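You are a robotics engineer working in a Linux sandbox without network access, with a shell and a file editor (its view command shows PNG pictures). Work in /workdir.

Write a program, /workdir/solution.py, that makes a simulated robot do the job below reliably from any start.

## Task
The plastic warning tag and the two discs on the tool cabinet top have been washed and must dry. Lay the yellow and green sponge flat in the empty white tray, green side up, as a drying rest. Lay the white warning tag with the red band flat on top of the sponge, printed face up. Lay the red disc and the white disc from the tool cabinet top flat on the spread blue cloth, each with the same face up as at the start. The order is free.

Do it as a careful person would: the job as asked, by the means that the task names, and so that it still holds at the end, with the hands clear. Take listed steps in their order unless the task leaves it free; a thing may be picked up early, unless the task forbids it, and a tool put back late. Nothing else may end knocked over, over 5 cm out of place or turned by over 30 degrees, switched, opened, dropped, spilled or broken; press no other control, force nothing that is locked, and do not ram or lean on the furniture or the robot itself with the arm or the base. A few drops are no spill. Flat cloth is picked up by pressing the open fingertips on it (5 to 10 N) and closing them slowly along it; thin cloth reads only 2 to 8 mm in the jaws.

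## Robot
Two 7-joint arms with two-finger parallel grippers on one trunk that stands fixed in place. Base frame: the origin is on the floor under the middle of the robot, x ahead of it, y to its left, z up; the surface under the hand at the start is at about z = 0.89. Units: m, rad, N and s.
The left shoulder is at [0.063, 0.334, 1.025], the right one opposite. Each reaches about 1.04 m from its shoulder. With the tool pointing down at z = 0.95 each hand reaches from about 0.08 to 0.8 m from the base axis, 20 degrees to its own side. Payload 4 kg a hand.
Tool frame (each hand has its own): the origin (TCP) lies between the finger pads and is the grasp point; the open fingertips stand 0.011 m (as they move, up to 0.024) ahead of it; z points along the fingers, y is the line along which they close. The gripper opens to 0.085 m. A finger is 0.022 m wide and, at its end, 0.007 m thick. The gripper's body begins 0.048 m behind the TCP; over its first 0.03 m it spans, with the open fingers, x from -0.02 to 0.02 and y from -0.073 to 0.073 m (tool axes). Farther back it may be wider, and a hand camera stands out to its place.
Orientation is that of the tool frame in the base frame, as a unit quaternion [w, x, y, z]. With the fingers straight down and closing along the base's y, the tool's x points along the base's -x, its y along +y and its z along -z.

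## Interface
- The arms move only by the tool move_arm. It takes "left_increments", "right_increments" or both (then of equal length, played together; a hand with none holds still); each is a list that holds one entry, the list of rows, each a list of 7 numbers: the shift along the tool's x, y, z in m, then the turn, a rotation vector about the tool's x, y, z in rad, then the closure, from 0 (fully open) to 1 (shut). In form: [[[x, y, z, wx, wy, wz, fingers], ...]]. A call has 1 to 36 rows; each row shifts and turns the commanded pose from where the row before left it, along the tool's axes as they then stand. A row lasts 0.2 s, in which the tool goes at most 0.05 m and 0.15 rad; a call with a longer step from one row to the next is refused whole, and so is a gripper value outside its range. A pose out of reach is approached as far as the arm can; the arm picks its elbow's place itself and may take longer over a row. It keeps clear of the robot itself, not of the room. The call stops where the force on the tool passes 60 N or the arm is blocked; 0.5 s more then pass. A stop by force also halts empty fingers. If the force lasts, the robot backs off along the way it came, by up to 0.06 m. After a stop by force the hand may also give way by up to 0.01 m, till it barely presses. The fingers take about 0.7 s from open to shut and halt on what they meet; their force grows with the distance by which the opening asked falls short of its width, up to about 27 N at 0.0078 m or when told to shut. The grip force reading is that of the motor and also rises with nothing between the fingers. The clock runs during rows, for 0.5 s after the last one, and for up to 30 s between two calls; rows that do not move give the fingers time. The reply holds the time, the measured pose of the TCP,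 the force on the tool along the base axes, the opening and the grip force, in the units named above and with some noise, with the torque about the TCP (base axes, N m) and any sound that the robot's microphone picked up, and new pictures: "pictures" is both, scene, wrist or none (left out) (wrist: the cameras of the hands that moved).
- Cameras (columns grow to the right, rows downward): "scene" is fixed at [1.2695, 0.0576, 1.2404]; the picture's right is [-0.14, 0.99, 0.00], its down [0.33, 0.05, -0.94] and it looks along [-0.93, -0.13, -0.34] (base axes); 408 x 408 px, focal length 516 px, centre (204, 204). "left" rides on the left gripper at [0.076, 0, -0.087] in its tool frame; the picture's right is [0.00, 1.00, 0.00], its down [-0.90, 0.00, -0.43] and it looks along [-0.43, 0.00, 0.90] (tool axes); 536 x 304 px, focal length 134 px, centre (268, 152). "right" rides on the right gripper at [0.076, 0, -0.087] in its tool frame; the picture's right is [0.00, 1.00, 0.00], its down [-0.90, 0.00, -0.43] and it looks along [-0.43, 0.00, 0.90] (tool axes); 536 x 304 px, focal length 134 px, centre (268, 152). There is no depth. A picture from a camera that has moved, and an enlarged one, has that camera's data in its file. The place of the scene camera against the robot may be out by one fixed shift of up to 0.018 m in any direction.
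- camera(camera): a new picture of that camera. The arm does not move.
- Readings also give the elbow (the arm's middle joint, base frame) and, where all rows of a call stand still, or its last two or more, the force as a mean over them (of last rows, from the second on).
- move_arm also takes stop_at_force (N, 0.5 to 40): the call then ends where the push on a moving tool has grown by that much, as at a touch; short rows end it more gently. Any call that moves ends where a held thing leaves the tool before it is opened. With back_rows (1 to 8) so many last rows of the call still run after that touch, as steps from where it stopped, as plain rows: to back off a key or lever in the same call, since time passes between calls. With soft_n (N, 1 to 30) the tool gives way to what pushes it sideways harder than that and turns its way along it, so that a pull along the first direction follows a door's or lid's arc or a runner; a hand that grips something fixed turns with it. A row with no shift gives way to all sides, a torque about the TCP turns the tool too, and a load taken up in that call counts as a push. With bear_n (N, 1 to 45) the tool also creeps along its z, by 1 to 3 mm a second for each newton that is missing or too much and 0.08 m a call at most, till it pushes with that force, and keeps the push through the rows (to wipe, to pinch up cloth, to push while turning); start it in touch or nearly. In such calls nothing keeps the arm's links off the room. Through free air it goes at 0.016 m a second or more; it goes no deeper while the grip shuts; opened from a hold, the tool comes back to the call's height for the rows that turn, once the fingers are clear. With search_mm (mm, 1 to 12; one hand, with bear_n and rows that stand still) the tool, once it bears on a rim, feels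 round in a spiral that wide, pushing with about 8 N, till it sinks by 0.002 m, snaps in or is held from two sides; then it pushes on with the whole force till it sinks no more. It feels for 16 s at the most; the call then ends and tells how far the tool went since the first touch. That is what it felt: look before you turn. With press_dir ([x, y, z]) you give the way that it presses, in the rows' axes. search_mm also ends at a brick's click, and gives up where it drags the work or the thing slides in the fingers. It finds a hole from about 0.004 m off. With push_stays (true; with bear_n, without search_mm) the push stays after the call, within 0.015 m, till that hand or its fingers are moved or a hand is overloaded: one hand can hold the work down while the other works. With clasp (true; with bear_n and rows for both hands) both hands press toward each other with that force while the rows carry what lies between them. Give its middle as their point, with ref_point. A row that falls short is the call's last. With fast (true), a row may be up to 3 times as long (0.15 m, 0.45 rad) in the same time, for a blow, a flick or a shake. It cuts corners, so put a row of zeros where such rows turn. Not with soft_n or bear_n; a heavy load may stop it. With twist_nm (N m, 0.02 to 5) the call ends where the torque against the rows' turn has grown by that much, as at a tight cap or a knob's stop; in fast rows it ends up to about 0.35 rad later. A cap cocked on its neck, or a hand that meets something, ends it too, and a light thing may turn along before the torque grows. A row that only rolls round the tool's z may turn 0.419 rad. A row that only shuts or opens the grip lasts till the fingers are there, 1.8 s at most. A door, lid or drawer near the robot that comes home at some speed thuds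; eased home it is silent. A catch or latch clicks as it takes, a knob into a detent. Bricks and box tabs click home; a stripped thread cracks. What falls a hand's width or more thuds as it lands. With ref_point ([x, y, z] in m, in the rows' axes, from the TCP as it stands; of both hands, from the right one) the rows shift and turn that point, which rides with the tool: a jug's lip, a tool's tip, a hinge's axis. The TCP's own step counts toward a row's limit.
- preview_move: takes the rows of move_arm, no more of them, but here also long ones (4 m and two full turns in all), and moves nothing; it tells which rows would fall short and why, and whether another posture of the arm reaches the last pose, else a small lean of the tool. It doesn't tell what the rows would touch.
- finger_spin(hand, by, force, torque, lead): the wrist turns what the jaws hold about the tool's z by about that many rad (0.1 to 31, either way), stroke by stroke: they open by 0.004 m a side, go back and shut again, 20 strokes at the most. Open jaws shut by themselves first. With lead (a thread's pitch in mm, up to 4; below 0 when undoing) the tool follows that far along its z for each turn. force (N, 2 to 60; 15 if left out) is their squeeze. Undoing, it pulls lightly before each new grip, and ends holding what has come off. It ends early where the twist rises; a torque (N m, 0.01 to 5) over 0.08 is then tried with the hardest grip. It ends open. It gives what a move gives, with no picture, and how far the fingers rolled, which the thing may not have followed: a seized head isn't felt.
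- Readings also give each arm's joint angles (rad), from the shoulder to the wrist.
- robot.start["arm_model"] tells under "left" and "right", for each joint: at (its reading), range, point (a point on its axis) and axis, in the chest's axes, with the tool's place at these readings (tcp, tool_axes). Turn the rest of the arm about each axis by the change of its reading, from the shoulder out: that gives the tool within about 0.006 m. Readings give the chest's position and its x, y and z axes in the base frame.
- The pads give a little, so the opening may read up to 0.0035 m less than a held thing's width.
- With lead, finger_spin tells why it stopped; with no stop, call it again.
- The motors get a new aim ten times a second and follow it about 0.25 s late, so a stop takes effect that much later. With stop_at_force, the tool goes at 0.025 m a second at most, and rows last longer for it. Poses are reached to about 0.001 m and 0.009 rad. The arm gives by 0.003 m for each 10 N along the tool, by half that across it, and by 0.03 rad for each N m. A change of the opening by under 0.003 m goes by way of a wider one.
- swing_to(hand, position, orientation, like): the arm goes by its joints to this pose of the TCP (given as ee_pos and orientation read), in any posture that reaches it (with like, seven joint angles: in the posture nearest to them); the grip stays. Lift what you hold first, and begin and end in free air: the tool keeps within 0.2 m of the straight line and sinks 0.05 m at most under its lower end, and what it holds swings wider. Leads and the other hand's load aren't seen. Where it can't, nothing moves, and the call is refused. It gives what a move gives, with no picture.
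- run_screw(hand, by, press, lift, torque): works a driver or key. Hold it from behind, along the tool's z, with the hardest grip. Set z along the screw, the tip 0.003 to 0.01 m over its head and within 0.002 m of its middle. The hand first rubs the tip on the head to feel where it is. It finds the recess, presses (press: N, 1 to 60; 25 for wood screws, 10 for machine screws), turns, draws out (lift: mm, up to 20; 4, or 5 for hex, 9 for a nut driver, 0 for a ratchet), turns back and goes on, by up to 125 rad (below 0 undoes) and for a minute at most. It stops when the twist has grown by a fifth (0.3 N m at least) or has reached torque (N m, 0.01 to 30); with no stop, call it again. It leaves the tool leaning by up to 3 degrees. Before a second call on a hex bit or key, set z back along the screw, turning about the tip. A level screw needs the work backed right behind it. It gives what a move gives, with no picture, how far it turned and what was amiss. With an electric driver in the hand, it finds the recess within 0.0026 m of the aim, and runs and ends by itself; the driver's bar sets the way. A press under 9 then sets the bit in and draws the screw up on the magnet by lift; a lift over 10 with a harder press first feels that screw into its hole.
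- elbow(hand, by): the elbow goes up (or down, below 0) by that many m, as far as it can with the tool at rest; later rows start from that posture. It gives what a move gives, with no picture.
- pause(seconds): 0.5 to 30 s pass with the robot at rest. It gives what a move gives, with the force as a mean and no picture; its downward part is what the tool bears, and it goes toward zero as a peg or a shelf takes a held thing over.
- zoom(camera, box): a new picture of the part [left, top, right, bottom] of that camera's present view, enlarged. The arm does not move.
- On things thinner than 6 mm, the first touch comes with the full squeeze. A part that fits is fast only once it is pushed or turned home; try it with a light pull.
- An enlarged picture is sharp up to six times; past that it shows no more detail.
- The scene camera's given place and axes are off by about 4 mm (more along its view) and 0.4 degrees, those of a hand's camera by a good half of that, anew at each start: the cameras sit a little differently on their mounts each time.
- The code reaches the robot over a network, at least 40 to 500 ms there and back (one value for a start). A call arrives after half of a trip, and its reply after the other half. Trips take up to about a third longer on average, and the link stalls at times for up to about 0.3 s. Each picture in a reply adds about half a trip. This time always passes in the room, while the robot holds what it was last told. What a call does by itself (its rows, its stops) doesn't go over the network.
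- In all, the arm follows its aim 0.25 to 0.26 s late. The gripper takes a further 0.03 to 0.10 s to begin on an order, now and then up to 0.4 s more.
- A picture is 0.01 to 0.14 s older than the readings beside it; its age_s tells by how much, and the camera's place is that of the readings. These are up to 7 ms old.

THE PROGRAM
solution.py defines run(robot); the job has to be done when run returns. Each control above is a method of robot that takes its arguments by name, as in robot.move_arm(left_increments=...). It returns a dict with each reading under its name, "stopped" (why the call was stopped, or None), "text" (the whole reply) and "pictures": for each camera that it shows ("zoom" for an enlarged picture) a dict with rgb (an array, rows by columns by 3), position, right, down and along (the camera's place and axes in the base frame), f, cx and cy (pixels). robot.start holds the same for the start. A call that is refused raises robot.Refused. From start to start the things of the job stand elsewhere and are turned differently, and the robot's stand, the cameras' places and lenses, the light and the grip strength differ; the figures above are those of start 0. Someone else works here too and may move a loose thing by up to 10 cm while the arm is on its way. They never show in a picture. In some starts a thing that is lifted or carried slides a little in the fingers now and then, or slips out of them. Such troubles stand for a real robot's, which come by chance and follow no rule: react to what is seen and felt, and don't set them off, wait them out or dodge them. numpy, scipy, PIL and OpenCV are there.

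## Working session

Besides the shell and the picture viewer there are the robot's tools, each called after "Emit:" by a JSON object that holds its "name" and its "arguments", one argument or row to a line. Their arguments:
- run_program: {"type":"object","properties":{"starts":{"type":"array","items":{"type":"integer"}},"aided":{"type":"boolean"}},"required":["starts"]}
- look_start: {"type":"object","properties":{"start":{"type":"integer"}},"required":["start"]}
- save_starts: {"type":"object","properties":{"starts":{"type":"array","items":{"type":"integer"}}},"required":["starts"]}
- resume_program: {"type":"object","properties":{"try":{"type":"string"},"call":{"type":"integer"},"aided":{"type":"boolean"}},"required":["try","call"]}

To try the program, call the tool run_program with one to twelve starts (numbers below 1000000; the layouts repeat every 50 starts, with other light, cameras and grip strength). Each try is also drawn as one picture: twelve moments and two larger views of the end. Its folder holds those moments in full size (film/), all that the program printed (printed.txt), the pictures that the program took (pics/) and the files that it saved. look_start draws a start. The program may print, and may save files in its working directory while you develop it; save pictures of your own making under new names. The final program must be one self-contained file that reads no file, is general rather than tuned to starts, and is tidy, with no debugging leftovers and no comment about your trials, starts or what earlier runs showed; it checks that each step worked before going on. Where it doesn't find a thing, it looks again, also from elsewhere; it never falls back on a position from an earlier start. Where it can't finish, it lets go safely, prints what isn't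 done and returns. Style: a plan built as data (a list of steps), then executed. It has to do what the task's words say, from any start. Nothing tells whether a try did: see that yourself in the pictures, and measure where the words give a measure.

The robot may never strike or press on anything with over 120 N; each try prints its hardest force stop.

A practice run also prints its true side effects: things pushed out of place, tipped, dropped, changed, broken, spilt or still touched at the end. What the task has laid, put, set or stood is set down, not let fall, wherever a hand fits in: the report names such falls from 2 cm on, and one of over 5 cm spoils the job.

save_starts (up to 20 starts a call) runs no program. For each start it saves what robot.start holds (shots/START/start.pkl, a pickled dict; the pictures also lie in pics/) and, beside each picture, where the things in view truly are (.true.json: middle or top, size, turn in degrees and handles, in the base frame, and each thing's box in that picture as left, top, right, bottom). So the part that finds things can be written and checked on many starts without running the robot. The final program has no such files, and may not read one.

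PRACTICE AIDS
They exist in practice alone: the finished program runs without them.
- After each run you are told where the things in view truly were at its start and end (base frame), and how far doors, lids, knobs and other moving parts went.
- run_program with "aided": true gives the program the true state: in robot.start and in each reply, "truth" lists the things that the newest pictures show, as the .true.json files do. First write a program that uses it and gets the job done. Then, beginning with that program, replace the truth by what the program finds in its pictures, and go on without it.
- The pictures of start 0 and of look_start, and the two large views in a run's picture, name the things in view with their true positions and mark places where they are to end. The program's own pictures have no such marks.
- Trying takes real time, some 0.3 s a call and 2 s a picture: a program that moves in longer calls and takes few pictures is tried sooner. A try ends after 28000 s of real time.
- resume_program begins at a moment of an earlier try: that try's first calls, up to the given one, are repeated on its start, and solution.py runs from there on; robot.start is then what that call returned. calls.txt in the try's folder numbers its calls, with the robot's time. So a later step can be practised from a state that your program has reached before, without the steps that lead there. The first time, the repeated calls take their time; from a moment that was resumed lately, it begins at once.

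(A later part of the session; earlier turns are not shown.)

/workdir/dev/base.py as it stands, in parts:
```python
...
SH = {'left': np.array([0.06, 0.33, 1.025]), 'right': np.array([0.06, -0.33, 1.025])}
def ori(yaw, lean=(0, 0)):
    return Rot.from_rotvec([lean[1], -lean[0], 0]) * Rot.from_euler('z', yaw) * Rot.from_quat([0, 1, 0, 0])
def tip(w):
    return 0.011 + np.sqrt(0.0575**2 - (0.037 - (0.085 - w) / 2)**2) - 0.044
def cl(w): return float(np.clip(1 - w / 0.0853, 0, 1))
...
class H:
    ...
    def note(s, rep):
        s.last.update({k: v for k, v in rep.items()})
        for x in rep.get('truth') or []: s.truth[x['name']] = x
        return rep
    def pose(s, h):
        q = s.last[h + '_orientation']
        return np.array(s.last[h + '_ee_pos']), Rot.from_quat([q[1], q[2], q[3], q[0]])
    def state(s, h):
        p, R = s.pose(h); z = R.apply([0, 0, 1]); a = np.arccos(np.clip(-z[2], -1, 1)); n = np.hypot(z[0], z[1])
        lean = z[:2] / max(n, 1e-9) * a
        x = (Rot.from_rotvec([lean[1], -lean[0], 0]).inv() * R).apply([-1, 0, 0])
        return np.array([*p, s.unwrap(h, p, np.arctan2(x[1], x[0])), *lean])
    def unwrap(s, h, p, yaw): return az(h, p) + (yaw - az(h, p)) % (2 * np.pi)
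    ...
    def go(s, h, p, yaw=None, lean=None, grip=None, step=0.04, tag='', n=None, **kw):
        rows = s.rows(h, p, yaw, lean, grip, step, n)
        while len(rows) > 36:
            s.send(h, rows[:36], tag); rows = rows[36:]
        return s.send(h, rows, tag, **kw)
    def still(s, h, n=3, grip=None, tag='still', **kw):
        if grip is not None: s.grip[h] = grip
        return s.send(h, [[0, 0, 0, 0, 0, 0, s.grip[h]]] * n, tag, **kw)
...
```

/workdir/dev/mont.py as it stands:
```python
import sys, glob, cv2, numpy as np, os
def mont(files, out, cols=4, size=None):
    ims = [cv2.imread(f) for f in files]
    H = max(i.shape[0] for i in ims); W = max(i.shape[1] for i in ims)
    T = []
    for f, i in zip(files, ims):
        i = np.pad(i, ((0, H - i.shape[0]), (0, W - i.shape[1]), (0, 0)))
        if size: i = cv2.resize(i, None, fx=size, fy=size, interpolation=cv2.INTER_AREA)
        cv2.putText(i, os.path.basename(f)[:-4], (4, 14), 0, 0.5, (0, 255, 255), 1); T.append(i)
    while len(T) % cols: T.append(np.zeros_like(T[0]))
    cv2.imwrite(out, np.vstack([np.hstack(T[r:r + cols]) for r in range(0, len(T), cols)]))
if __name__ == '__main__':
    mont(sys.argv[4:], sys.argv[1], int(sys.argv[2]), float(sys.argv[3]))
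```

View /workdir/pics/a.png

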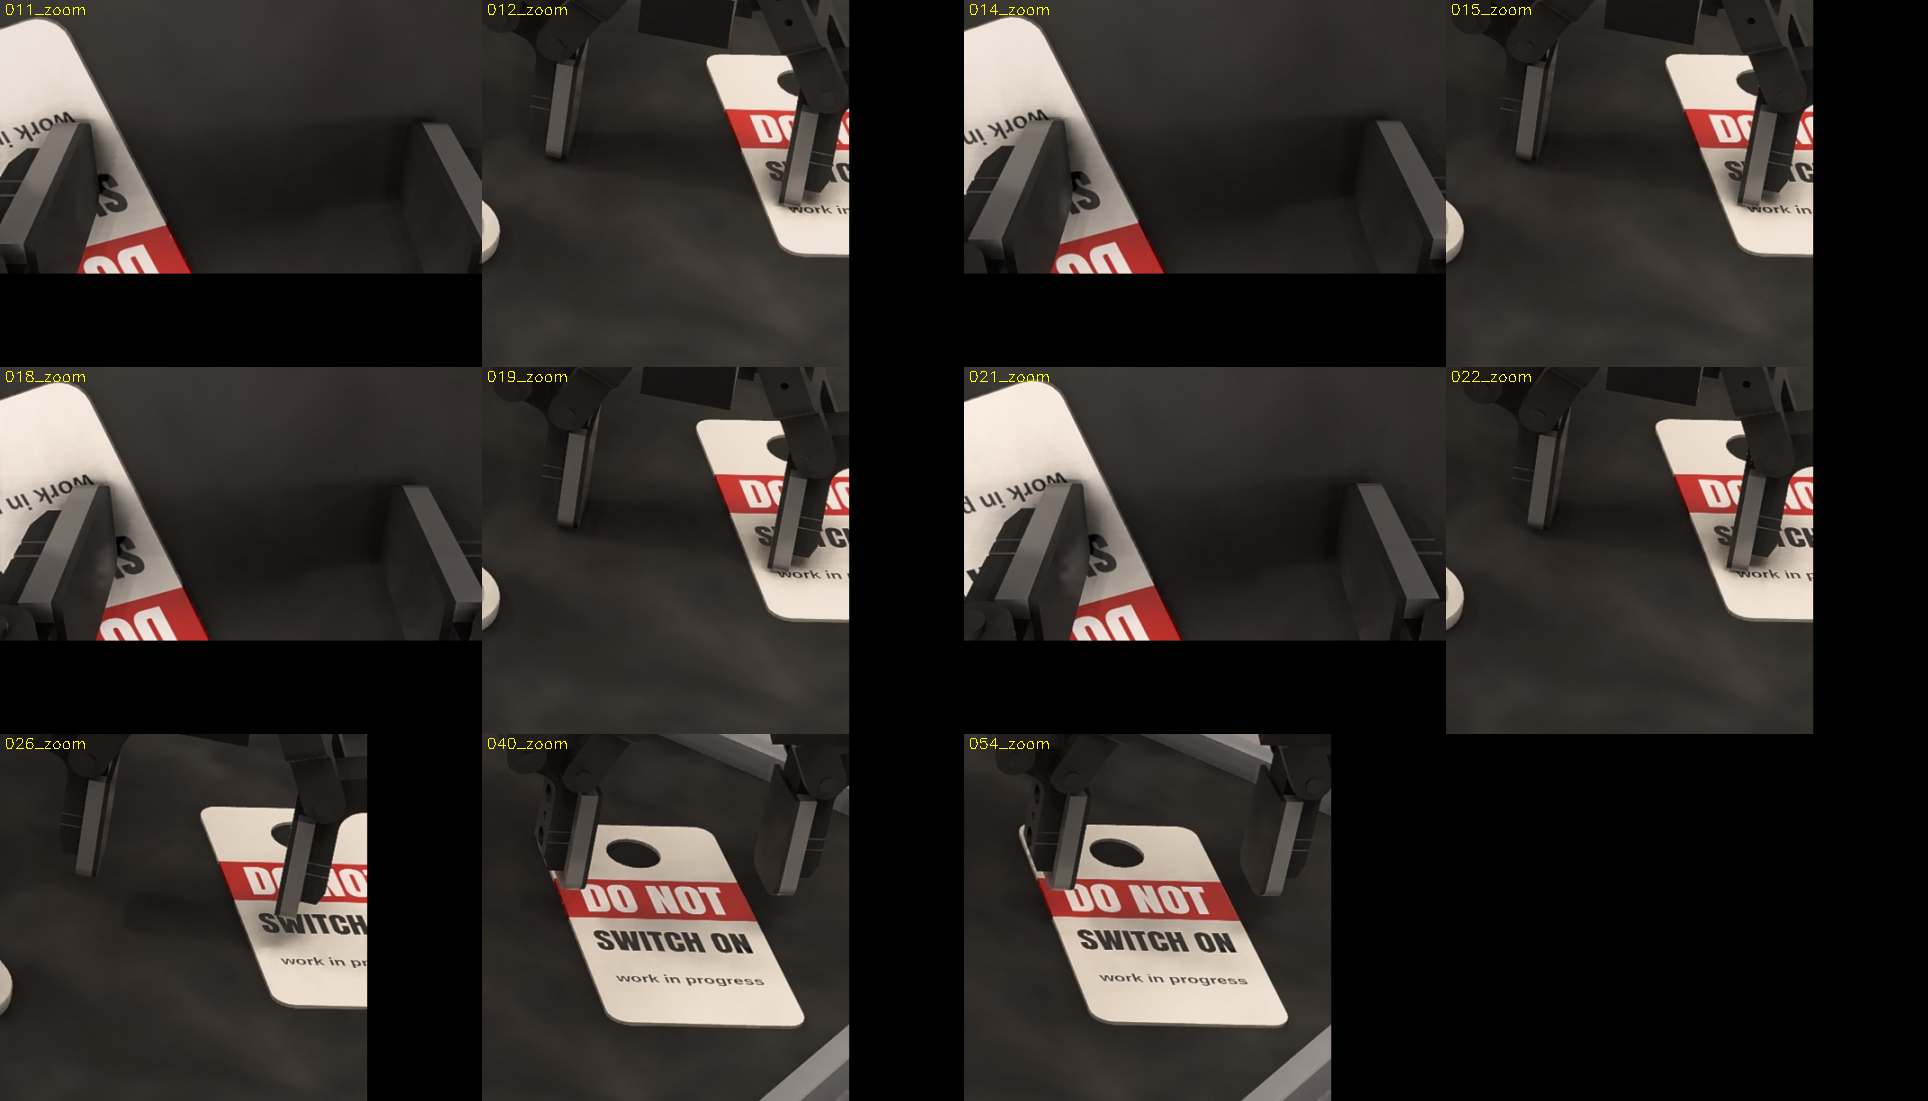

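```bash
cd /workdir; cat > solution.py <<'EOF'
exec(open('/workdir/dev/base.py').read())
def pinch(A, h, name, press, ws, look=False, lean=0, comp=1.0, dyaw=0):
    print('=====', press, ws, lean, comp, dyaw)
    w0 = ws[0]
    for k in range(3):
        t = A.truth[name]; yaw = np.radians(t['yaw'] + 90)
        c = np.array(t['centre']); L = np.radians(lean) * -np.array([np.cos(yaw), np.sin(yaw)]); yaw += np.radians(dyaw)
        zt = ori(yaw, L).apply([0, 0, 1])
        at = lambda z, w: np.array([c[0], c[1], z + 0.011 * np.sin(np.radians(abs(lean)))]) - zt * tip(w)
        A.go(h, at(0.896, w0), yaw, L, grip=cl(w0), tag='low', pictures='wrist')
        if np.linalg.norm(c - A.truth[name]['centre']) < 0.002: break
    A.go(h, at(0.885, w0), step=0.001, stop_at_force=2, tag='touch')
    A.go(h, A.aim[h][:3] - [0, 0, press * 0.0004], n=3, tag='press')
    A.still(h)
    for u, w in zip(ws, ws[1:]):
        A.go(h, A.aim[h][:3] - zt * comp * (tip(max(w, 0.059)) - tip(max(u, 0.059))), grip=cl(w), n=2, tag='shut')
        A.still(h, 4, tag=f'w{w}')
        print('      tip z', A.state(h)[2] - tip(A.last[h + '_opening']))
        if look: A.note(A.r.zoom(camera=h, box=[223, 150, 313, 200]))
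    p = A.aim[h][:3].copy()
    A.go(h, p + [0, 0, 0.02], step=0.003, tag='lift')
    A.still(h, 5, pictures='wrist')
    print(A.truth[name])
    A.go(h, p + [0, 0, -0.005], step=0.002, stop_at_force=2, tag='set')
    A.still(h, grip=cl(0.072), tag='open')
    A.go(h, A.aim[h][:3] + [0, 0, 0.02], tag='up', pictures='wrist')
def run(robot):
    A = H(robot); h = 'left'
    p, R = A.pose(h)
    A.go(h, [p[0], p[1], 1.17], tag='up')
    A.go(h, [0.56, 0.05, 1.13], tag='out')
    A.go(h, [0.63, 0.1, 0.98], 2.0, tag='out', pictures='wrist')
    pinch(A, h, 'warning tag', 5, [0.0685, 0.0650, 0.0615, 0.058, 0.0545], True)
    pinch(A, h, 'warning tag', 25, [0.066, 0.0575], True)
    pinch(A, h, 'warning tag', 25, [0.066, 0.052], True)
    pinch(A, h, 'warning tag', 5, [0.068, 0.056], True, lean=15)
    pinch(A, h, 'warning tag', 5, [0.066, 0.0], True)
EOF
```

```text
(no output)
```

Emit:
{"name": "run_program", "arguments": {
  "starts": [1],
  "aided": true
}}

```text
start 1: the program ran to its end; ended at 107 s after 72 calls; force stops 0; side effects: none; picture: runs/007_start1/film.png
truly, at the start (base frame, m): sponge middle [0.463, 0.068, 0.906]; white stock tray top [0.378, -0.171, 0.893], turned 86.0 degrees; warning tag middle [0.683, 0.122, 0.891], turned 26.0 degrees; red disc middle [0.588, -0.034, 0.892], turned -28.0 degrees; microfibre cloth middle [0.624, -0.268, 0.893]; white disc middle [0.653, 0.038, 0.892], turned -86.0 degrees; spray bottle trigger middle [0.369, 0.219, 1.07], turned to -0.0 degrees (shut 0.0, open 20.0); spray bottle middle [0.38, 0.19, 1.002], turned -70.0 degrees; stock tray middle [0.378, -0.171, 0.905], turned 86.0 degrees; top tool cabinet drawer middle [0.653, -0.08, 0.776], slid to 0.0 (shut 0.0, open 0.415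)
truly, at the end (base frame, m): sponge middle [0.463, 0.068, 0.906]; white stock tray top [0.378, -0.171, 0.893], turned 86.0 degrees; warning tag middle [0.689, 0.128, 0.891], turned 27.0 degrees; red disc middle [0.588, -0.034, 0.892], turned -28.0 degrees; microfibre cloth middle [0.624, -0.268, 0.893]; white disc middle [0.653, 0.038, 0.892], turned -86.0 degrees; stock tray middle [0.378, -0.171, 0.905], turned 86.0 degrees; top tool cabinet drawer middle [0.653, -0.08, 0.776], slid to 0.0 (shut 0.0, open 0.415); spray bottle middle [0.38, 0.19, 1.002], turned -70.0 degrees; spray bottle trigger middle [0.369, 0.219, 1.07], turned to -0.0 degrees (shut 0.0, open 20.0); second tool cabinet drawer middle [0.653, -0.08, 0.64], slid to 0.0 (shut 0.0, open 0.415)
truly, parts that move: spray bottle trigger turns from 0 (shut) to 20 (open) degrees: -0 at the start, -0 to -0 on the way, -0 at the end; top tool cabinet drawer slides from 0 (shut) to 415 (open) mm: 0 at the start, 0 to 0 on the way, 0 at the end; second tool cabinet drawer slides from 0 (shut) to 415 (open) mm: 0 at the start, 0 to 0 on the way, 0 at the end
rning tag', 'centre': [0.681, 0.122, 0.91], 'size': [0.06, 0.11, 0.002], 'yaw': 27.0, 'tilt': 0, 'foot_top_z': [0.91, 0.911]}
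set      t=85.7 l [0.6787 0.1262 0.9115] err [-1.1 -0.3  6.9 -1.9 -0.6 -1.9] F [0.3, -0.1, 1.0] T [0.01, 0.01, 0.0] w 0.0595 g 11.3 stopped in row 12 (left hand): the force on the tool changed by as muc 
open     t=87.2 l [0.6787 0.1262 0.9115] err [-1.1 -0.3  0.3 -1.9  0.5 -0.2] F [-0.05, -0.05, -0.12] T [-0.01, -0.05, -0.01] w 0.0728 g 0.0  
up       t=88.1 l [0.6809 0.1256 0.9306] err [ 1.1 -0.9 -0.6 -0.8 -2.2 -0.6] F [0.5, -0.2, 0.6] T [-0.01, 0.0, -0.02] w 0.0724 g 0.0  
===== 5 [0.066, 0.0] 0 1.0 0
low      t=89.4 l [0.6798 0.1216 0.9143] err [-0.2 -0.4  0.8  1.2  4.5 -0.4] F [0.9, 0.1, -0.3] T [-0.04, 0.03, -0.04] w 0.0653 g 0.1  
touch    t=92.4 l [0.679  0.1207 0.9074] err [-1.  -1.3  4.9 -1.5  1.7 -1. ] F [0.2, 0.9, 0.8] T [0.04, 0.04, 0.0] w 0.0653 g 0.2 stopped in row 11 (left hand): the force on the tool changed by as muc 
press    t=93.6 l [0.6791 0.1208 0.9074] err [-0.9 -1.2  2.2 -1.5  3.4 -2.1] F [0.4, 0.7, 3.0] T [0.0, 0.09, -0.04] w 0.066 g 0.4  
still    t=94.9 l [0.6791 0.1208 0.9073] err [-0.9 -1.2  2.1 -1.5  3.4 -2.1] F [-0.22, 0.21, 3.13] T [-0.02, 0.1, 0.0] w 0.066 g 1.2  
shut     t=97.2 l [0.6798 0.1202 0.9151] err [-0.2 -1.8  8.2 -3.2  6.8 -4.2] F [-0.2, -0.2, 10.3] T [0.01, 0.03, 0.0] w 0.0 g 27.9  
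w0.0     t=98.8 l [0.6798 0.1202 0.9151] err [-0.2 -1.8  8.2 -3.2  6.8 -4.2] F [0.0, -0.67, 10.08] T [0.05, 0.02, 0.0] w 0.0 g 28.4  
      tip z 0.8908636479149833
lift     t=100.8 l [0.6789 0.1205 0.9179] err [-1.1 -1.5 -9.  -1.5 -1.7  1. ] F [-0.2, -0.4, 0.0] T [0.05, -0.02, -0.02] w 0.0 g 26.7 stopped in row 6 (left hand): the held thing left the tool; the comman 
still    t=102.5 l [0.6791 0.1205 0.9187] err [ 0.2  0.   0.8 -0.   1.7 -1. ] F [-0.05, 0.12, -0.06] T [0.0, -0.03, 0.02] w 0.0 g 27.2  
{'name': 'warning tag', 'centre': [0.688, 0.128, 0.891], 'size': [0.06, 0.11, 0.002], 'yaw': 27.0, 'tilt': 0, 'foot_top_z': [0.89, 0.891]}
set      t=104.2 l [0.68   0.1203 0.9152] err [ 0.  -1.7 13.3 -0.   1.7 -1. ] F [0.2, 0.7, -0.2] T [0.01, 0.0, 0.04] w 0.0 g 27.8 stopped in row 5 (left hand): the force on the tool changed by as much 
open     t=106.1 l [0.68   0.1203 0.9154] err [ 0.  -1.7  0.2 -0.   1.7 -1. ] F [-0.08, 0.14, 0.12] T [-0.01, -0.03, -0.02] w 0.0719 g 0.1  
up       t=107.0 l [0.6796 0.1204 0.9346] err [-0.4 -1.6 -0.6 -1.7  1.7 -1. ] F [-0.4, 0.1, -0.7] T [0.01, 0.02, 0.01] w 0.0715 g 0.1
```

```bash
cd /workdir; R=$(ls -d runs/* | tail -1); cut -c1-170 $R/printed.txt | tr -s ' ' | grep -v -E '^(up|out|low|open|set|shut|press|touch)'; python3 dev/mont.py pics/a.png 3 1 $R/pics/*zoom.png
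```

```text
===== 5 [0.0685, 0.065, 0.0615, 0.058, 0.0545] 0 1.0 0
still t=13.2 l [0.6837 0.1221 0.9064] err [ 0.7 0.1 2.1 -0.2 -1.7 1.1] F [0.22, 0.89, 4.01] T [-0.05, 0.07, 0.01] w 0.0683 g 0.8 
w0.065 t=15.9 l [0.6831 0.1215 0.9076] err [ 0.1 -0.5 2.3 -0.2 0. 0. ] F [-0.91, 0.49, 4.35] T [-0.03, 0.06, -0.02] w 0.0648 g 0.6 
 tip z 0.8897803187731367
w0.0615 t=19.4 l [0.683 0.1212 0.9085] err [ 0. -0.8 2.3 -1.9 0.6 -2.8] F [0.37, -0.15, 3.16] T [0.01, 0.06, 0.0] w 0.0617 g 0.4 
 tip z 0.8898896570443482
w0.058 t=22.4 l [0.6836 0.1209 0.9101] err [ 0.6 -1.1 3.4 -1.9 0.6 -2.8] F [-1.11, -0.58, 5.02] T [-0.01, 0.04, -0.02] w 0.0578 g 0.7 
 tip z 0.8905767670454303
w0.0545 t=25.4 l [0.6836 0.1214 0.9116] err [ 0.6 -0.6 4.9 -1.9 5.7 -5.9] F [-0.6, -0.67, 5.63] T [-0.02, 0.04, 0.0] w 0.0541 g 0.7 
 tip z 0.8912910185803555
lift t=27.7 l [0.6843 0.1215 0.9264] err [ 1.3 -0.5 -0.3 -1.9 0.6 -2.8] F [0.8, -0.5, -0.4] T [-0.02, 0.0, 0.04] w 0.0535 g 0.1 
still t=29.4 l [0.6843 0.1214 0.9264] err [ 1.3 -0.6 -0.3 -1.9 0.6 -2.8] F [0.06, 0.14, -0.1] T [-0.01, -0.01, -0.01] w 0.0535 g 0.0 
{'name': 'warning tag', 'centre': [0.684, 0.123, 0.891], 'size': [0.06, 0.11, 0.002], 'yaw': 26.0, 'tilt': 0, 'foot_top_z': [0.89, 0.891]}
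===== 25 [0.066, 0.0575] 0 1.0 0
still t=40.9 l [0.6843 0.1229 0.9074] err [ 0.3 -0.1 9.8 -1.9 3.4 -2.1] F [-0.99, -0.1, 9.83] T [0.02, 0.14, 0.0] w 0.0664 g 2.8 
w0.0575 t=44.2 l [0.6845 0.1215 0.9104] err [ 0.5 -1.5 11. -1.9 1.7 -1.1] F [-1.04, 0.05, 11.05] T [0.07, 0.14, 0.02] w 0.058 g 2.7 
 tip z 0.8909214329463923
lift t=46.1 l [0.683 0.1217 0.9107] err [-1. -1.3 -8.7 -1.9 -1.7 1.1] F [0.9, 0.0, 0.5] T [0.01, -0.01, -0.01] w 0.057 g 0.1 stopped in row 5 (left hand): the held
still t=47.8 l [0.683 0.1218 0.9107] err [ 0. 0.1 0. 0. -1.7 1.1] F [-0.16, 0.03, 0.38] T [0.01, 0.0, 0.01] w 0.057 g 0.0 
{'name': 'warning tag', 'centre': [0.683, 0.122, 0.891], 'size': [0.06, 0.11, 0.002], 'yaw': 26.0, 'tilt': 0, 'foot_top_z': [0.89, 0.892]}
===== 25 [0.066, 0.052] 0 1.0 0
still t=58.3 l [0.6825 0.1219 0.9071] err [-0.5 -0.1 9.6 -1.9 -2.8 -0.6] F [-3.33, 2.03, 12.91] T [-0.01, 0.26, -0.04] w 0.0673 g 4.1 
w0.052 t=61.3 l [0.683 0.1206 0.9117] err [ 0. -1.4 12.4 -0.2 5.1 -3.2] F [-0.93, 0.17, 14.65] T [0.05, 0.1, 0.01] w 0.0527 g 4.9 
 tip z 0.8911133645392808
lift t=63.5 l [0.6826 0.1208 0.9122] err [-0.4 -1.2 -7.1 -0.2 -4.5 0.4] F [0.5, 0.0, 0.2] T [-0.02, -0.03, 0.0] w 0.0516 g 0.0 stopped in row 6 (left hand): the held
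still t=65.2 l [0.6825 0.1209 0.9122] err [-0.1 0.1 0. 0. 0. 0. ] F [-0.02, -0.05, 0.17] T [0.0, 0.0, 0.02] w 0.0516 g 0.1 
{'name': 'warning tag', 'centre': [0.682, 0.122, 0.891], 'size': [0.06, 0.11, 0.002], 'yaw': 26.0, 'tilt': 0, 'foot_top_z': [0.89, 0.892]}
===== 5 [0.068, 0.056] 15 1.0 0
still t=75.6 l [0.6796 0.1252 0.9093] err [-0.5 -0.7 2. -1.9 0.5 -0.2] F [1.16, -1.13, 2.47] T [-0.05, 0.03, 0.0] w 0.0677 g 0.0 
w0.056 t=78.6 l [0.6787 0.1251 0.9113] err [-1.1 -1.4 1.7 0.9 0.8 0. ] F [0.78, 0.2, 3.15] T [0.01, 0.03, -0.03] w 0.0595 g 11.4 
 tip z 0.8921637602046331
lift t=80.9 l [0.6789 0.1258 0.9316] err [-0.9 -0.7 2. -1.9 2.2 -1.3] F [-0.2, 0.5, -0.9] T [-0.01, 0.01, 0.01] w 0.0595 g 11.6 
still t=82.6 l [0.6788 0.1257 0.9308] err [-1. -0.8 1.2 -1.9 0.5 -0.2] F [0.04, 0.03, -0.07] T [0.0, 0.0, 0.02] w 0.0595 g 11.9 
{'name': 'warning tag', 'centre': [0.681, 0.122, 0.91], 'size': [0.06, 0.11, 0.002], 'yaw': 27.0, 'tilt': 0, 'foot_top_z': [0.91, 0.911]}
===== 5 [0.066, 0.0] 0 1.0 0
still t=94.9 l [0.6791 0.1208 0.9073] err [-0.9 -1.2 2.1 -1.5 3.4 -2.1] F [-0.22, 0.21, 3.13] T [-0.02, 0.1, 0.0] w 0.066 g 1.2 
w0.0 t=98.8 l [0.6798 0.1202 0.9151] err [-0.2 -1.8 8.2 -3.2 6.8 -4.2] F [0.0, -0.67, 10.08] T [0.05, 0.02, 0.0] w 0.0 g 28.4 
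 tip z 0.8908636479149833
lift t=100.8 l [0.6789 0.1205 0.9179] err [-1.1 -1.5 -9. -1.5 -1.7 1. ] F [-0.2, -0.4, 0.0] T [0.05, -0.02, -0.02] w 0.0 g 26.7 stopped in row 6 (left hand): the he
still t=102.5 l [0.6791 0.1205 0.9187] err [ 0.2 0. 0.8 -0. 1.7 -1. ] F [-0.05, 0.12, -0.06] T [0.0, -0.03, 0.02] w 0.0 g 27.2 
{'name': 'warning tag', 'centre': [0.688, 0.128, 0.891], 'size': [0.06, 0.11, 0.002], 'yaw': 27.0, 'tilt': 0, 'foot_top_z': [0.89, 0.891]}
```

View /workdir/pics/a.png

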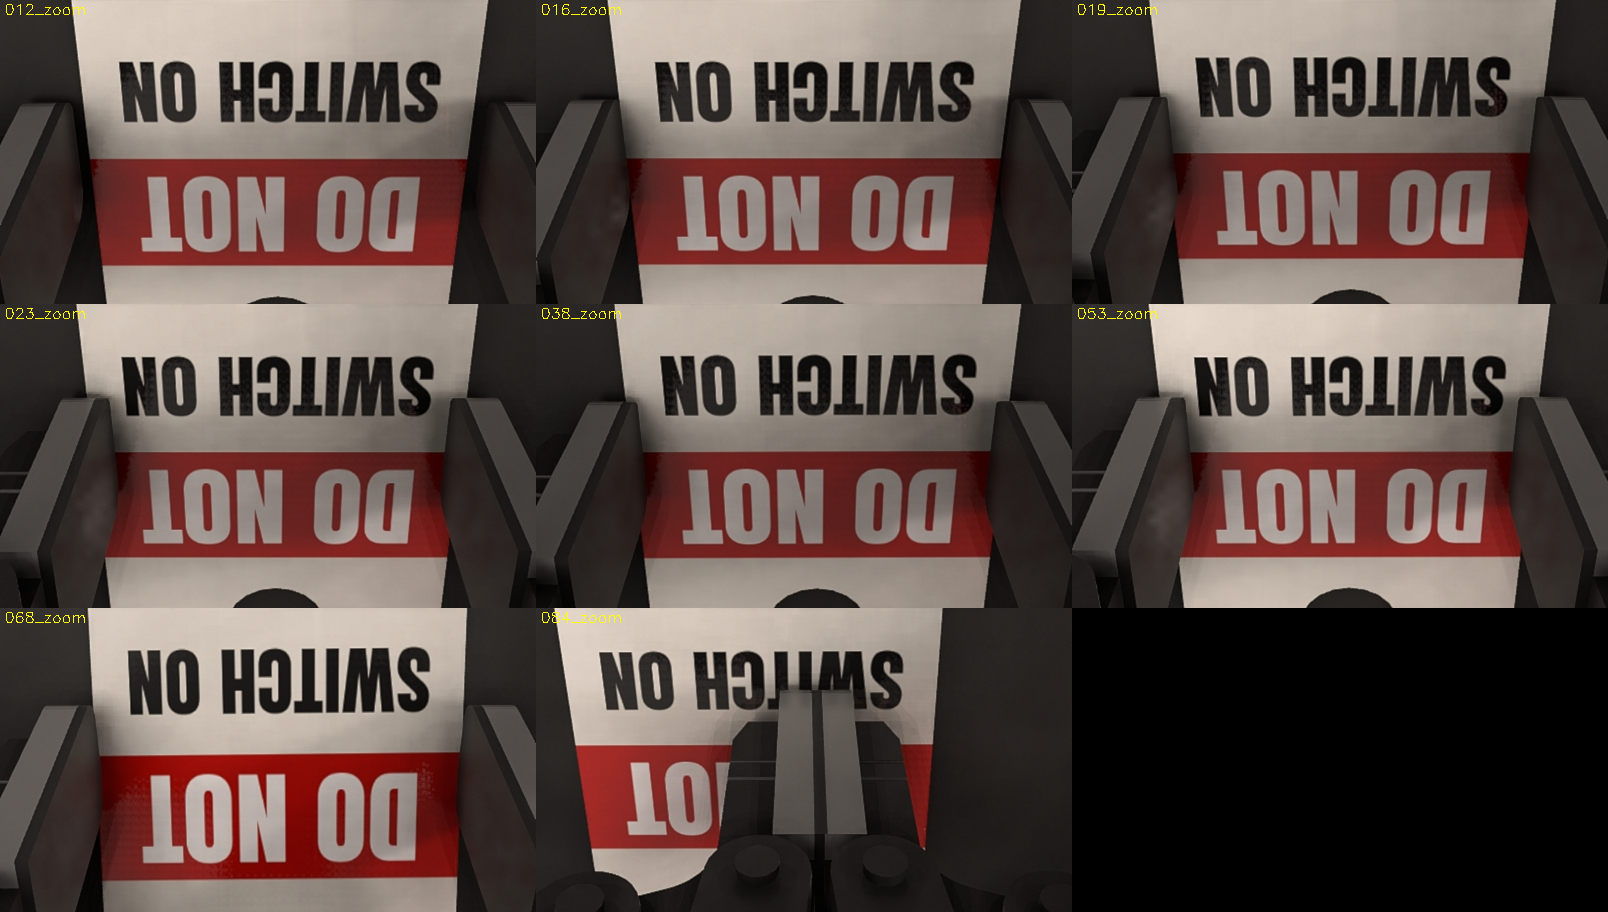

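```bash
cd /workdir; cat > solution.py <<'EOF'
exec(open('/workdir/dev/base.py').read())
H.show = lambda *a, **k: None
def pinch(A, h, lean=15, press=4, w1=0.056, dyaw=0, off=0.0, side=0, roll=0, flip=False, w0=0.070):
    name = 'warning tag'
    for k in range(3):
        t = A.truth[name]; c0 = np.array(t['centre']); a = np.radians(t['yaw'] + 90); u = np.array([np.cos(a), np.sin(a), 0])
        if u[:2] @ (c0 - SH[h])[:2] < 0: u = -u; a += np.pi
        v = np.cross([0, 0, 1], u)
        yaw = a + (0 if flip else np.pi) + np.radians(dyaw)
        L = np.radians(lean) * u[:2] + np.radians(roll) * v[:2]
        zt = ori(yaw, L).apply([0, 0, 1])
        c = c0 + u * (0.009 + off) + v * side
        at = lambda z, w: np.array([c[0], c[1], z + 0.011 * np.sin(np.radians(abs(lean)))]) - zt * tip(w)
        if abs(A.unwrap(h, c, yaw) - A.aim[h][3]) > 0.5: A.go(h, at(0.94, w0), yaw, L, grip=cl(w0))
        A.go(h, at(0.896, w0), yaw, L, grip=cl(w0), pictures='wrist' if k == 0 else 'none')
        if np.linalg.norm(c0 - A.truth[name]['centre']) < 0.002: break
    A.go(h, at(0.885, w0), step=0.001, stop_at_force=2)
    A.go(h, A.aim[h][:3] - [0, 0, press * 0.0004], n=2)
    A.go(h, A.aim[h][:3] - zt * (tip(0.06) - tip(w0)), grip=cl(w1), n=3)
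    r = A.still(h, 3); s = f"lean {lean} press {press} w1 {w1} dyaw {dyaw} off {off} side {side} roll {roll} flip {flip}: Fz {r[h + '_mean force'][2]} w {r[h + '_opening']} g {r[h + '_gripper_force']}"
    p = A.aim[h][:3].copy(); y = A.aim[h][3]
    r = A.go(h, p + [0, 0, 0.015], step=0.003)
    if not r['stopped']: r = A.go(h, p + [-0.05, 0, 0.015], step=0.025)
    if not r['stopped']: r = A.go(h, p + [0, 0, 0.015], step=0.025)
    st = r['stopped']
    r = A.still(h, 5, pictures='wrist'); t = A.truth[name]
    print(s, '->', r[h + '_opening'], r[h + '_gripper_force'], t['centre'], 'tilt', t['tilt'], (st or '')[:60])
    A.go(h, p + [0, 0, -0.005], step=0.002, stop_at_force=2)
    A.still(h, grip=cl(0.072))
    A.go(h, A.aim[h][:3] + [0, 0, 0.02])
def run(robot):
    A = H(robot); h = 'left'
    A.go('right', [0.33, -0.3, 1.17])
    p, R = A.pose(h)
    A.go(h, [p[0], p[1], 1.17])
    A.go(h, [0.55, 0.1, 1.15])
    A.go(h, [0.6, 0.1, 1.0], 2.0, pictures='wrist')
    x = A.truth['warning tag']['centre'][0]
    if x > 0.68:
        for lean in (4, 7, 10, 20, 27): pinch(A, h, lean=lean)
        for w1 in (0.058, 0.054, 0.051, 0.0): pinch(A, h, w1=w1)
    elif x > 0.66:
        for press in (0, 1, 10): pinch(A, h, press=press)
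        for off in (-0.02, -0.01, 0.01, 0.02): pinch(A, h, off=off)
        for lean in (10, 15, 22): pinch(A, h, lean=lean, flip=True)
    else:
        for roll in (0.5, -0.5, 1, -1, 2): pinch(A, h, roll=roll, press=6)
        for d in (3, -6): pinch(A, h, dyaw=d)
        for side in (0.003, -0.004): pinch(A, h, side=side)
EOF
```

```text
(no output)
```

Emit:
{"name": "run_program", "arguments": {
  "starts": [1,12,17],
  "aided": true
}}

```text
start 1: the program ran to its end; ended at 180 s after 111 calls; force stops 0; side effects: none; picture: runs/008_start1/film.png
truly, at the start (base frame, m): sponge middle [0.463, 0.068, 0.906]; white stock tray top [0.378, -0.171, 0.893], turned 86.0 degrees; warning tag middle [0.683, 0.122, 0.891], turned 26.0 degrees; red disc middle [0.588, -0.034, 0.892], turned -28.0 degrees; microfibre cloth middle [0.624, -0.268, 0.893]; white disc middle [0.653, 0.038, 0.892], turned -86.0 degrees; spray bottle trigger middle [0.369, 0.219, 1.07], turned to -0.0 degrees (shut 0.0, open 20.0); spray bottle middle [0.38, 0.19, 1.002], turned -70.0 degrees; stock tray middle [0.378, -0.171, 0.905], turned 86.0 degrees; top tool cabinet drawer middle [0.653, -0.08, 0.776], slid to 0.0 (shut 0.0, open 0.415)
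truly, at the end (base frame, m): sponge middle [0.463, 0.068, 0.906]; white stock tray top [0.378, -0.171, 0.893], turned 86.0 degrees; warning tag middle [0.671, 0.126, 0.891], turned 27.0 degrees; red disc middle [0.588, -0.034, 0.892], turned -28.0 degrees; microfibre cloth middle [0.624, -0.268, 0.893]; white disc middle [0.653, 0.038, 0.892], turned -86.0 degrees; top tool cabinet drawer middle [0.653, -0.08, 0.776], slid to 0.0 (shut 0.0, open 0.415); spray bottle middle [0.38, 0.19, 1.002], turned -70.0 degrees; stock tray middle [0.378, -0.171, 0.905], turned 86.0 degrees; spray bottle trigger middle [0.369, 0.219, 1.07], turned to -0.0 degrees (shut 0.0, open 20.0); second tool cabinet drawer middle [0.653, -0.08, 0.64], slid to 0.0 (shut 0.0, open 0.415)
truly, parts that move: spray bottle trigger turns from 0 (shut) to 20 (open) degrees: -0 at the start, -0 to -0 on the way, -0 at the end; top tool cabinet drawer slides from 0 (shut) to 415 (open) mm: 0 at the start, 0 to 0 on the way, 0 at the end; second tool cabinet drawer slides from 0 (shut) to 415 (open) mm: 0 at the start, 0 to 0 on the way, 0 at the end; third tool cabinet drawer slides from 0 (shut) to 415 (open) mm: 0 at the start, 0 to 0 on the way, 0 at the end
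lean 4 press 4 w1 0.056 dyaw 0 off 0.0 side 0 roll 0 flip False: Fz 5.03 w 0.0563 g 1.2 -> 0.0557 0.0 [0.682, 0.123, 0.891] tilt 0 
lean 7 press 4 w1 0.056 dyaw 0 off 0.0 side 0 roll 0 flip False: Fz 2.41 w 0.0596 g 10.7 -> 0.0555 0.1 [0.678, 0.121, 0.891] tilt 0 stopped in row 3 (left hand): the held thing left the tool; 
lean 10 press 4 w1 0.056 dyaw 0 off 0.0 side 0 roll 0 flip False: Fz 2.51 w 0.0595 g 11.2 -> 0.0595 11.6 [0.677, 0.122, 0.904] tilt 0 
lean 20 press 4 w1 0.056 dyaw 0 off 0.0 side 0 roll 0 flip False: Fz 2.99 w 0.0592 g 10.0 -> 0.0592 10.2 [0.676, 0.122, 0.903] tilt 0 
lean 27 press 4 w1 0.056 dyaw 0 off 0.0 side 0 roll 0 flip False: Fz 2.5 w 0.0598 g 12.0 -> 0.0556 0.0 [0.674, 0.122, 0.891] tilt 0 stopped in row 1 (left hand): the held thing left the tool; 
lean 15 press 4 w1 0.058 dyaw 0 off 0.0 side 0 roll 0 flip False: Fz 2.77 w 0.0595 g 4.7 -> 0.0595 4.0 [0.672, 0.123, 0.905] tilt 0 
lean 15 press 4 w1 0.054 dyaw 0 off 0.0 side 0 roll 0 flip False: Fz 2.39 w 0.0591 g 19.5 -> 0.0591 20.1 [0.671, 0.123, 0.904] tilt 0 
lean 15 press 4 w1 0.051 dyaw 0 off 0.0 side 0 roll 0 flip False: Fz 5.05 w 0.0592 g 29.1 -> 0.0592 29.2 [0.671, 0.125, 0.904] tilt 0 
lean 15 press 4 w1 0.0 dyaw 0 off 0.0 side 0 roll 0 flip False: Fz 3.5 w 0.0598 g 32.6 -> 0.0592 32.5 [0.669, 0.125, 0.902] tilt 0

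start 12: the program ran to its end; ended at 206 s after 128 calls; force stops 0; side effects: none; picture: runs/008_start12/film.png
truly, at the start (base frame, m): sponge middle [0.549, 0.174, 0.906]; white stock tray top [0.401, -0.012, 0.893], turned 93.0 degrees; warning tag middle [0.661, 0.05, 0.891], turned -115.0 degrees; red disc middle [0.526, -0.005, 0.892], turned -150.0 degrees; microfibre cloth middle [0.624, -0.268, 0.893]; white disc middle [0.693, -0.032, 0.892], turned 174.0 degrees; spray bottle trigger middle [0.369, 0.219, 1.07], turned to -0.0 degrees (shut 0.0, open 20.0); spray bottle middle [0.38, 0.19, 1.002], turned -70.0 degrees; stock tray middle [0.401, -0.012, 0.905], turned 93.0 degrees; top tool cabinet drawer middle [0.653, -0.08, 0.776], slid to 0.0 (shut 0.0, open 0.415)
truly, at the end (base frame, m): sponge middle [0.549, 0.174, 0.906]; white stock tray top [0.401, -0.012, 0.893], turned 93.0 degrees; warning tag middle [0.63, 0.048, 0.891], turned -115.0 degrees; red disc middle [0.526, -0.005, 0.892], turned -150.0 degrees; microfibre cloth middle [0.624, -0.268, 0.893]; white disc middle [0.693, -0.032, 0.892], turned 174.0 degrees; top tool cabinet drawer middle [0.653, -0.08, 0.776], slid to 0.0 (shut 0.0, open 0.415); stock tray middle [0.401, -0.012, 0.905], turned 93.0 degrees; spray bottle middle [0.38, 0.19, 1.002], turned -70.0 degrees; spray bottle trigger middle [0.369, 0.219, 1.07], turned to -0.0 degrees (shut 0.0, open 20.0)
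truly, parts that move: spray bottle trigger turns from 0 (shut) to 20 (open) degrees: -0 at the start, -0 to -0 on the way, -0 at the end; top tool cabinet drawer slides from 0 (shut) to 415 (open) mm: 0 at the start, 0 to 0 on the way, 0 at the end
lean 15 press 0 w1 0.056 dyaw 0 off 0.0 side 0 roll 0 flip False: Fz 0.31 w 0.0595 g 13.9 -> 0.0595 13.9 [0.66, 0.05, 0.906] tilt 0 
lean 15 press 1 w1 0.056 dyaw 0 off 0.0 side 0 roll 0 flip False: Fz 2.51 w 0.0595 g 14.0 -> 0.0595 14.7 [0.658, 0.05, 0.905] tilt 0 
lean 15 press 10 w1 0.056 dyaw 0 off 0.0 side 0 roll 0 flip False: Fz 4.5 w 0.0597 g 14.4 -> 0.0597 14.0 [0.657, 0.05, 0.901] tilt 0 
lean 15 press 4 w1 0.056 dyaw 0 off -0.02 side 0 roll 0 flip False: Fz 2.69 w 0.0596 g 10.3 -> 0.0593 10.1 [0.654, 0.05, 0.904] tilt 0 
lean 15 press 4 w1 0.056 dyaw 0 off -0.01 side 0 roll 0 flip False: Fz 2.91 w 0.0596 g 13.7 -> 0.0596 14.0 [0.653, 0.048, 0.904] tilt 0 
lean 15 press 4 w1 0.056 dyaw 0 off 0.01 side 0 roll 0 flip False: Fz 2.69 w 0.0595 g 12.5 -> 0.0595 11.8 [0.651, 0.05, 0.904] tilt 0 
lean 15 press 4 w1 0.056 dyaw 0 off 0.02 side 0 roll 0 flip False: Fz 2.78 w 0.0595 g 13.7 -> 0.0595 13.5 [0.649, 0.05, 0.904] tilt 0 
lean 10 press 4 w1 0.056 dyaw 0 off 0.0 side 0 roll 0 flip True: Fz 2.74 w 0.0596 g 10.6 -> 0.0556 0.0 [0.632, 0.048, 0.891] tilt 0 stopped in row 3 (left hand): the held thing left the tool; 
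lean 15 press 4 w1 0.056 dyaw 0 off 0.0 side 0 roll 0 flip True: Fz 2.92 w 0.0598 g 14.2 -> 0.0598 14.9 [0.631, 0.047, 0.904] tilt 0 
lean 22 press 4 w1 0.056 dyaw 0 off 0.0 side 0 roll 0 flip True: Fz 3.67 w 0.0596 g 13.6 -> 0.0596 14.1 [0.631, 0.048, 0.903] tilt 0

start 17: the program ran to its end; ended at 204 s after 111 calls; force stops 0; side effects: none; picture: runs/008_start17/film.png
truly, at the start (base frame, m): sponge middle [0.525, 0.137, 0.906]; white stock tray top [0.379, -0.039, 0.893], turned 95.0 degrees; warning tag middle [0.651, 0.145, 0.891], turned -81.0 degrees; red disc middle [0.565, -0.004, 0.892], turned 90.0 degrees; microfibre cloth middle [0.624, -0.268, 0.893]; white disc middle [0.721, 0.065, 0.892], turned 100.0 degrees; spray bottle trigger middle [0.369, 0.219, 1.07], turned to -0.0 degrees (shut 0.0, open 20.0); spray bottle middle [0.38, 0.19, 1.002], turned -70.0 degrees; stock tray middle [0.379, -0.039, 0.905], turned 95.0 degrees
truly, at the end (base frame, m): sponge middle [0.492, 0.135, 0.906]; white stock tray top [0.379, -0.039, 0.893], turned 95.0 degrees; warning tag middle [0.645, 0.142, 0.891], turned -81.0 degrees; red disc middle [0.565, -0.004, 0.892], turned 90.0 degrees; microfibre cloth middle [0.624, -0.268, 0.893]; white disc middle [0.721, 0.065, 0.892], turned 100.0 degrees; top tool cabinet drawer middle [0.653, -0.08, 0.776], slid to 0.0 (shut 0.0, open 0.415); spray bottle middle [0.38, 0.19, 1.002], turned -70.0 degrees; stock tray middle [0.379, -0.039, 0.905], turned 95.0 degrees; second tool cabinet drawer middle [0.653, -0.08, 0.64], slid to 0.0 (shut 0.0, open 0.415)
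truly, parts that move: spray bottle trigger turns from 0 (shut) to 20 (open) degrees: -0 at the start, -0 to -0 on the way, -0 at the end; top tool cabinet drawer slides from 0 (shut) to 415 (open) mm: 0 at the start, 0 to 0 on the way, 0 at the end; second tool cabinet drawer slides from 0 (shut) to 415 (open) mm: 0 at the start, 0 to 0 on the way, 0 at the end
lean 15 press 6 w1 0.056 dyaw 0 off 0.0 side 0 roll 0.5 flip False: Fz 5.14 w 0.0597 g 7.2 -> 0.0597 6.8 [0.651, 0.144, 0.903] tilt 1 
lean 15 press 6 w1 0.056 dyaw 0 off 0.0 side 0 roll -0.5 flip False: Fz 3.21 w 0.0596 g 7.4 -> 0.0596 6.7 [0.649, 0.143, 0.904] tilt 0 
lean 15 press 6 w1 0.056 dyaw 0 off 0.0 side 0 roll 1 flip False: Fz 3.83 w 0.0591 g 6.8 -> 0.0586 5.6 [0.649, 0.142, 0.902] tilt 0 
lean 15 press 6 w1 0.056 dyaw 0 off 0.0 side 0 roll -1 flip False: Fz 4.35 w 0.0584 g 6.3 -> 0.0556 0.1 [0.648, 0.139, 0.891] tilt 0 stopped in row 6 (left hand): the held thing left the tool; 
lean 15 press 6 w1 0.056 dyaw 0 off 0.0 side 0 roll 2 flip False: Fz 3.78 w 0.0563 g 1.6 -> 0.056 0.1 [0.648, 0.141, 0.891] tilt 0 
lean 15 press 4 w1 0.056 dyaw 3 off 0.0 side 0 roll 0 flip False: Fz 3.52 w 0.0596 g 6.9 -> 0.0595 6.0 [0.648, 0.14, 0.905] tilt 0 
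lean 15 press 4 w1 0.056 dyaw -6 off 0.0 side 0 roll 0 flip False: Fz 4.59 w 0.0559 g 0.4 -> 0.0559 0.1 [0.648, 0.143, 0.891] tilt 0 
lean 15 press 4 w1 0.056 dyaw 0 off 0.0 side 0.003 roll 0 flip False: Fz 2.99 w 0.0598 g 7.5 -> 0.0598 7.6 [0.645, 0.147, 0.904] tilt 0 
lean 15 press 4 w1 0.056 dyaw 0 off 0.0 side -0.004 roll 0 flip False: Fz 3.31 w 0.0598 g 6.7 -> 0.0598 6.1 [0.645, 0.143, 0.906] tilt 0
```

```bash
cd /workdir; for R in $(ls -d runs/* | tail -3); do echo $R; cat $R/printed.txt; done
```

```text
runs/008_start1
lean 4 press 4 w1 0.056 dyaw 0 off 0.0 side 0 roll 0 flip False: Fz 5.03 w 0.0563 g 1.2 -> 0.0557 0.0 [0.682, 0.123, 0.891] tilt 0 
lean 7 press 4 w1 0.056 dyaw 0 off 0.0 side 0 roll 0 flip False: Fz 2.41 w 0.0596 g 10.7 -> 0.0555 0.1 [0.678, 0.121, 0.891] tilt 0 stopped in row 3 (left hand): the held thing left the tool; 
lean 10 press 4 w1 0.056 dyaw 0 off 0.0 side 0 roll 0 flip False: Fz 2.51 w 0.0595 g 11.2 -> 0.0595 11.6 [0.677, 0.122, 0.904] tilt 0 
lean 20 press 4 w1 0.056 dyaw 0 off 0.0 side 0 roll 0 flip False: Fz 2.99 w 0.0592 g 10.0 -> 0.0592 10.2 [0.676, 0.122, 0.903] tilt 0 
lean 27 press 4 w1 0.056 dyaw 0 off 0.0 side 0 roll 0 flip False: Fz 2.5 w 0.0598 g 12.0 -> 0.0556 0.0 [0.674, 0.122, 0.891] tilt 0 stopped in row 1 (left hand): the held thing left the tool; 
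lean 15 press 4 w1 0.058 dyaw 0 off 0.0 side 0 roll 0 flip False: Fz 2.77 w 0.0595 g 4.7 -> 0.0595 4.0 [0.672, 0.123, 0.905] tilt 0 
lean 15 press 4 w1 0.054 dyaw 0 off 0.0 side 0 roll 0 flip False: Fz 2.39 w 0.0591 g 19.5 -> 0.0591 20.1 [0.671, 0.123, 0.904] tilt 0 
lean 15 press 4 w1 0.051 dyaw 0 off 0.0 side 0 roll 0 flip False: Fz 5.05 w 0.0592 g 29.1 -> 0.0592 29.2 [0.671, 0.125, 0.904] tilt 0 
lean 15 press 4 w1 0.0 dyaw 0 off 0.0 side 0 roll 0 flip False: Fz 3.5 w 0.0598 g 32.6 -> 0.0592 32.5 [0.669, 0.125, 0.902] tilt 0 
runs/008_start12
lean 15 press 0 w1 0.056 dyaw 0 off 0.0 side 0 roll 0 flip False: Fz 0.31 w 0.0595 g 13.9 -> 0.0595 13.9 [0.66, 0.05, 0.906] tilt 0 
lean 15 press 1 w1 0.056 dyaw 0 off 0.0 side 0 roll 0 flip False: Fz 2.51 w 0.0595 g 14.0 -> 0.0595 14.7 [0.658, 0.05, 0.905] tilt 0 
lean 15 press 10 w1 0.056 dyaw 0 off 0.0 side 0 roll 0 flip False: Fz 4.5 w 0.0597 g 14.4 -> 0.0597 14.0 [0.657, 0.05, 0.901] tilt 0 
lean 15 press 4 w1 0.056 dyaw 0 off -0.02 side 0 roll 0 flip False: Fz 2.69 w 0.0596 g 10.3 -> 0.0593 10.1 [0.654, 0.05, 0.904] tilt 0 
lean 15 press 4 w1 0.056 dyaw 0 off -0.01 side 0 roll 0 flip False: Fz 2.91 w 0.0596 g 13.7 -> 0.0596 14.0 [0.653, 0.048, 0.904] tilt 0 
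lean 15 press 4 w1 0.056 dyaw 0 off 0.01 side 0 roll 0 flip False: Fz 2.69 w 0.0595 g 12.5 -> 0.0595 11.8 [0.651, 0.05, 0.904] tilt 0 
lean 15 press 4 w1 0.056 dyaw 0 off 0.02 side 0 roll 0 flip False: Fz 2.78 w 0.0595 g 13.7 -> 0.0595 13.5 [0.649, 0.05, 0.904] tilt 0 
lean 10 press 4 w1 0.056 dyaw 0 off 0.0 side 0 roll 0 flip True: Fz 2.74 w 0.0596 g 10.6 -> 0.0556 0.0 [0.632, 0.048, 0.891] tilt 0 stopped in row 3 (left hand): the held thing left the tool; 
lean 15 press 4 w1 0.056 dyaw 0 off 0.0 side 0 roll 0 flip True: Fz 2.92 w 0.0598 g 14.2 -> 0.0598 14.9 [0.631, 0.047, 0.904] tilt 0 
lean 22 press 4 w1 0.056 dyaw 0 off 0.0 side 0 roll 0 flip True: Fz 3.67 w 0.0596 g 13.6 -> 0.0596 14.1 [0.631, 0.048, 0.903] tilt 0 
runs/008_start17
lean 15 press 6 w1 0.056 dyaw 0 off 0.0 side 0 roll 0.5 flip False: Fz 5.14 w 0.0597 g 7.2 -> 0.0597 6.8 [0.651, 0.144, 0.903] tilt 1 
lean 15 press 6 w1 0.056 dyaw 0 off 0.0 side 0 roll -0.5 flip False: Fz 3.21 w 0.0596 g 7.4 -> 0.0596 6.7 [0.649, 0.143, 0.904] tilt 0 
lean 15 press 6 w1 0.056 dyaw 0 off 0.0 side 0 roll 1 flip False: Fz 3.83 w 0.0591 g 6.8 -> 0.0586 5.6 [0.649, 0.142, 0.902] tilt 0 
lean 15 press 6 w1 0.056 dyaw 0 off 0.0 side 0 roll -1 flip False: Fz 4.35 w 0.0584 g 6.3 -> 0.0556 0.1 [0.648, 0.139, 0.891] tilt 0 stopped in row 6 (left hand): the held thing left the tool; 
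lean 15 press 6 w1 0.056 dyaw 0 off 0.0 side 0 roll 2 flip False: Fz 3.78 w 0.0563 g 1.6 -> 0.056 0.1 [0.648, 0.141, 0.891] tilt 0 
lean 15 press 4 w1 0.056 dyaw 3 off 0.0 side 0 roll 0 flip False: Fz 3.52 w 0.0596 g 6.9 -> 0.0595 6.0 [0.648, 0.14, 0.905] tilt 0 
lean 15 press 4 w1 0.056 dyaw -6 off 0.0 side 0 roll 0 flip False: Fz 4.59 w 0.0559 g 0.4 -> 0.0559 0.1 [0.648, 0.143, 0.891] tilt 0 
lean 15 press 4 w1 0.056 dyaw 0 off 0.0 side 0.003 roll 0 flip False: Fz 2.99 w 0.0598 g 7.5 -> 0.0598 7.6 [0.645, 0.147, 0.904] tilt 0 
lean 15 press 4 w1 0.056 dyaw 0 off 0.0 side -0.004 roll 0 flip False: Fz 3.31 w 0.0598 g 6.7 -> 0.0598 6.1 [0.645, 0.143, 0.906] tilt 0 
```

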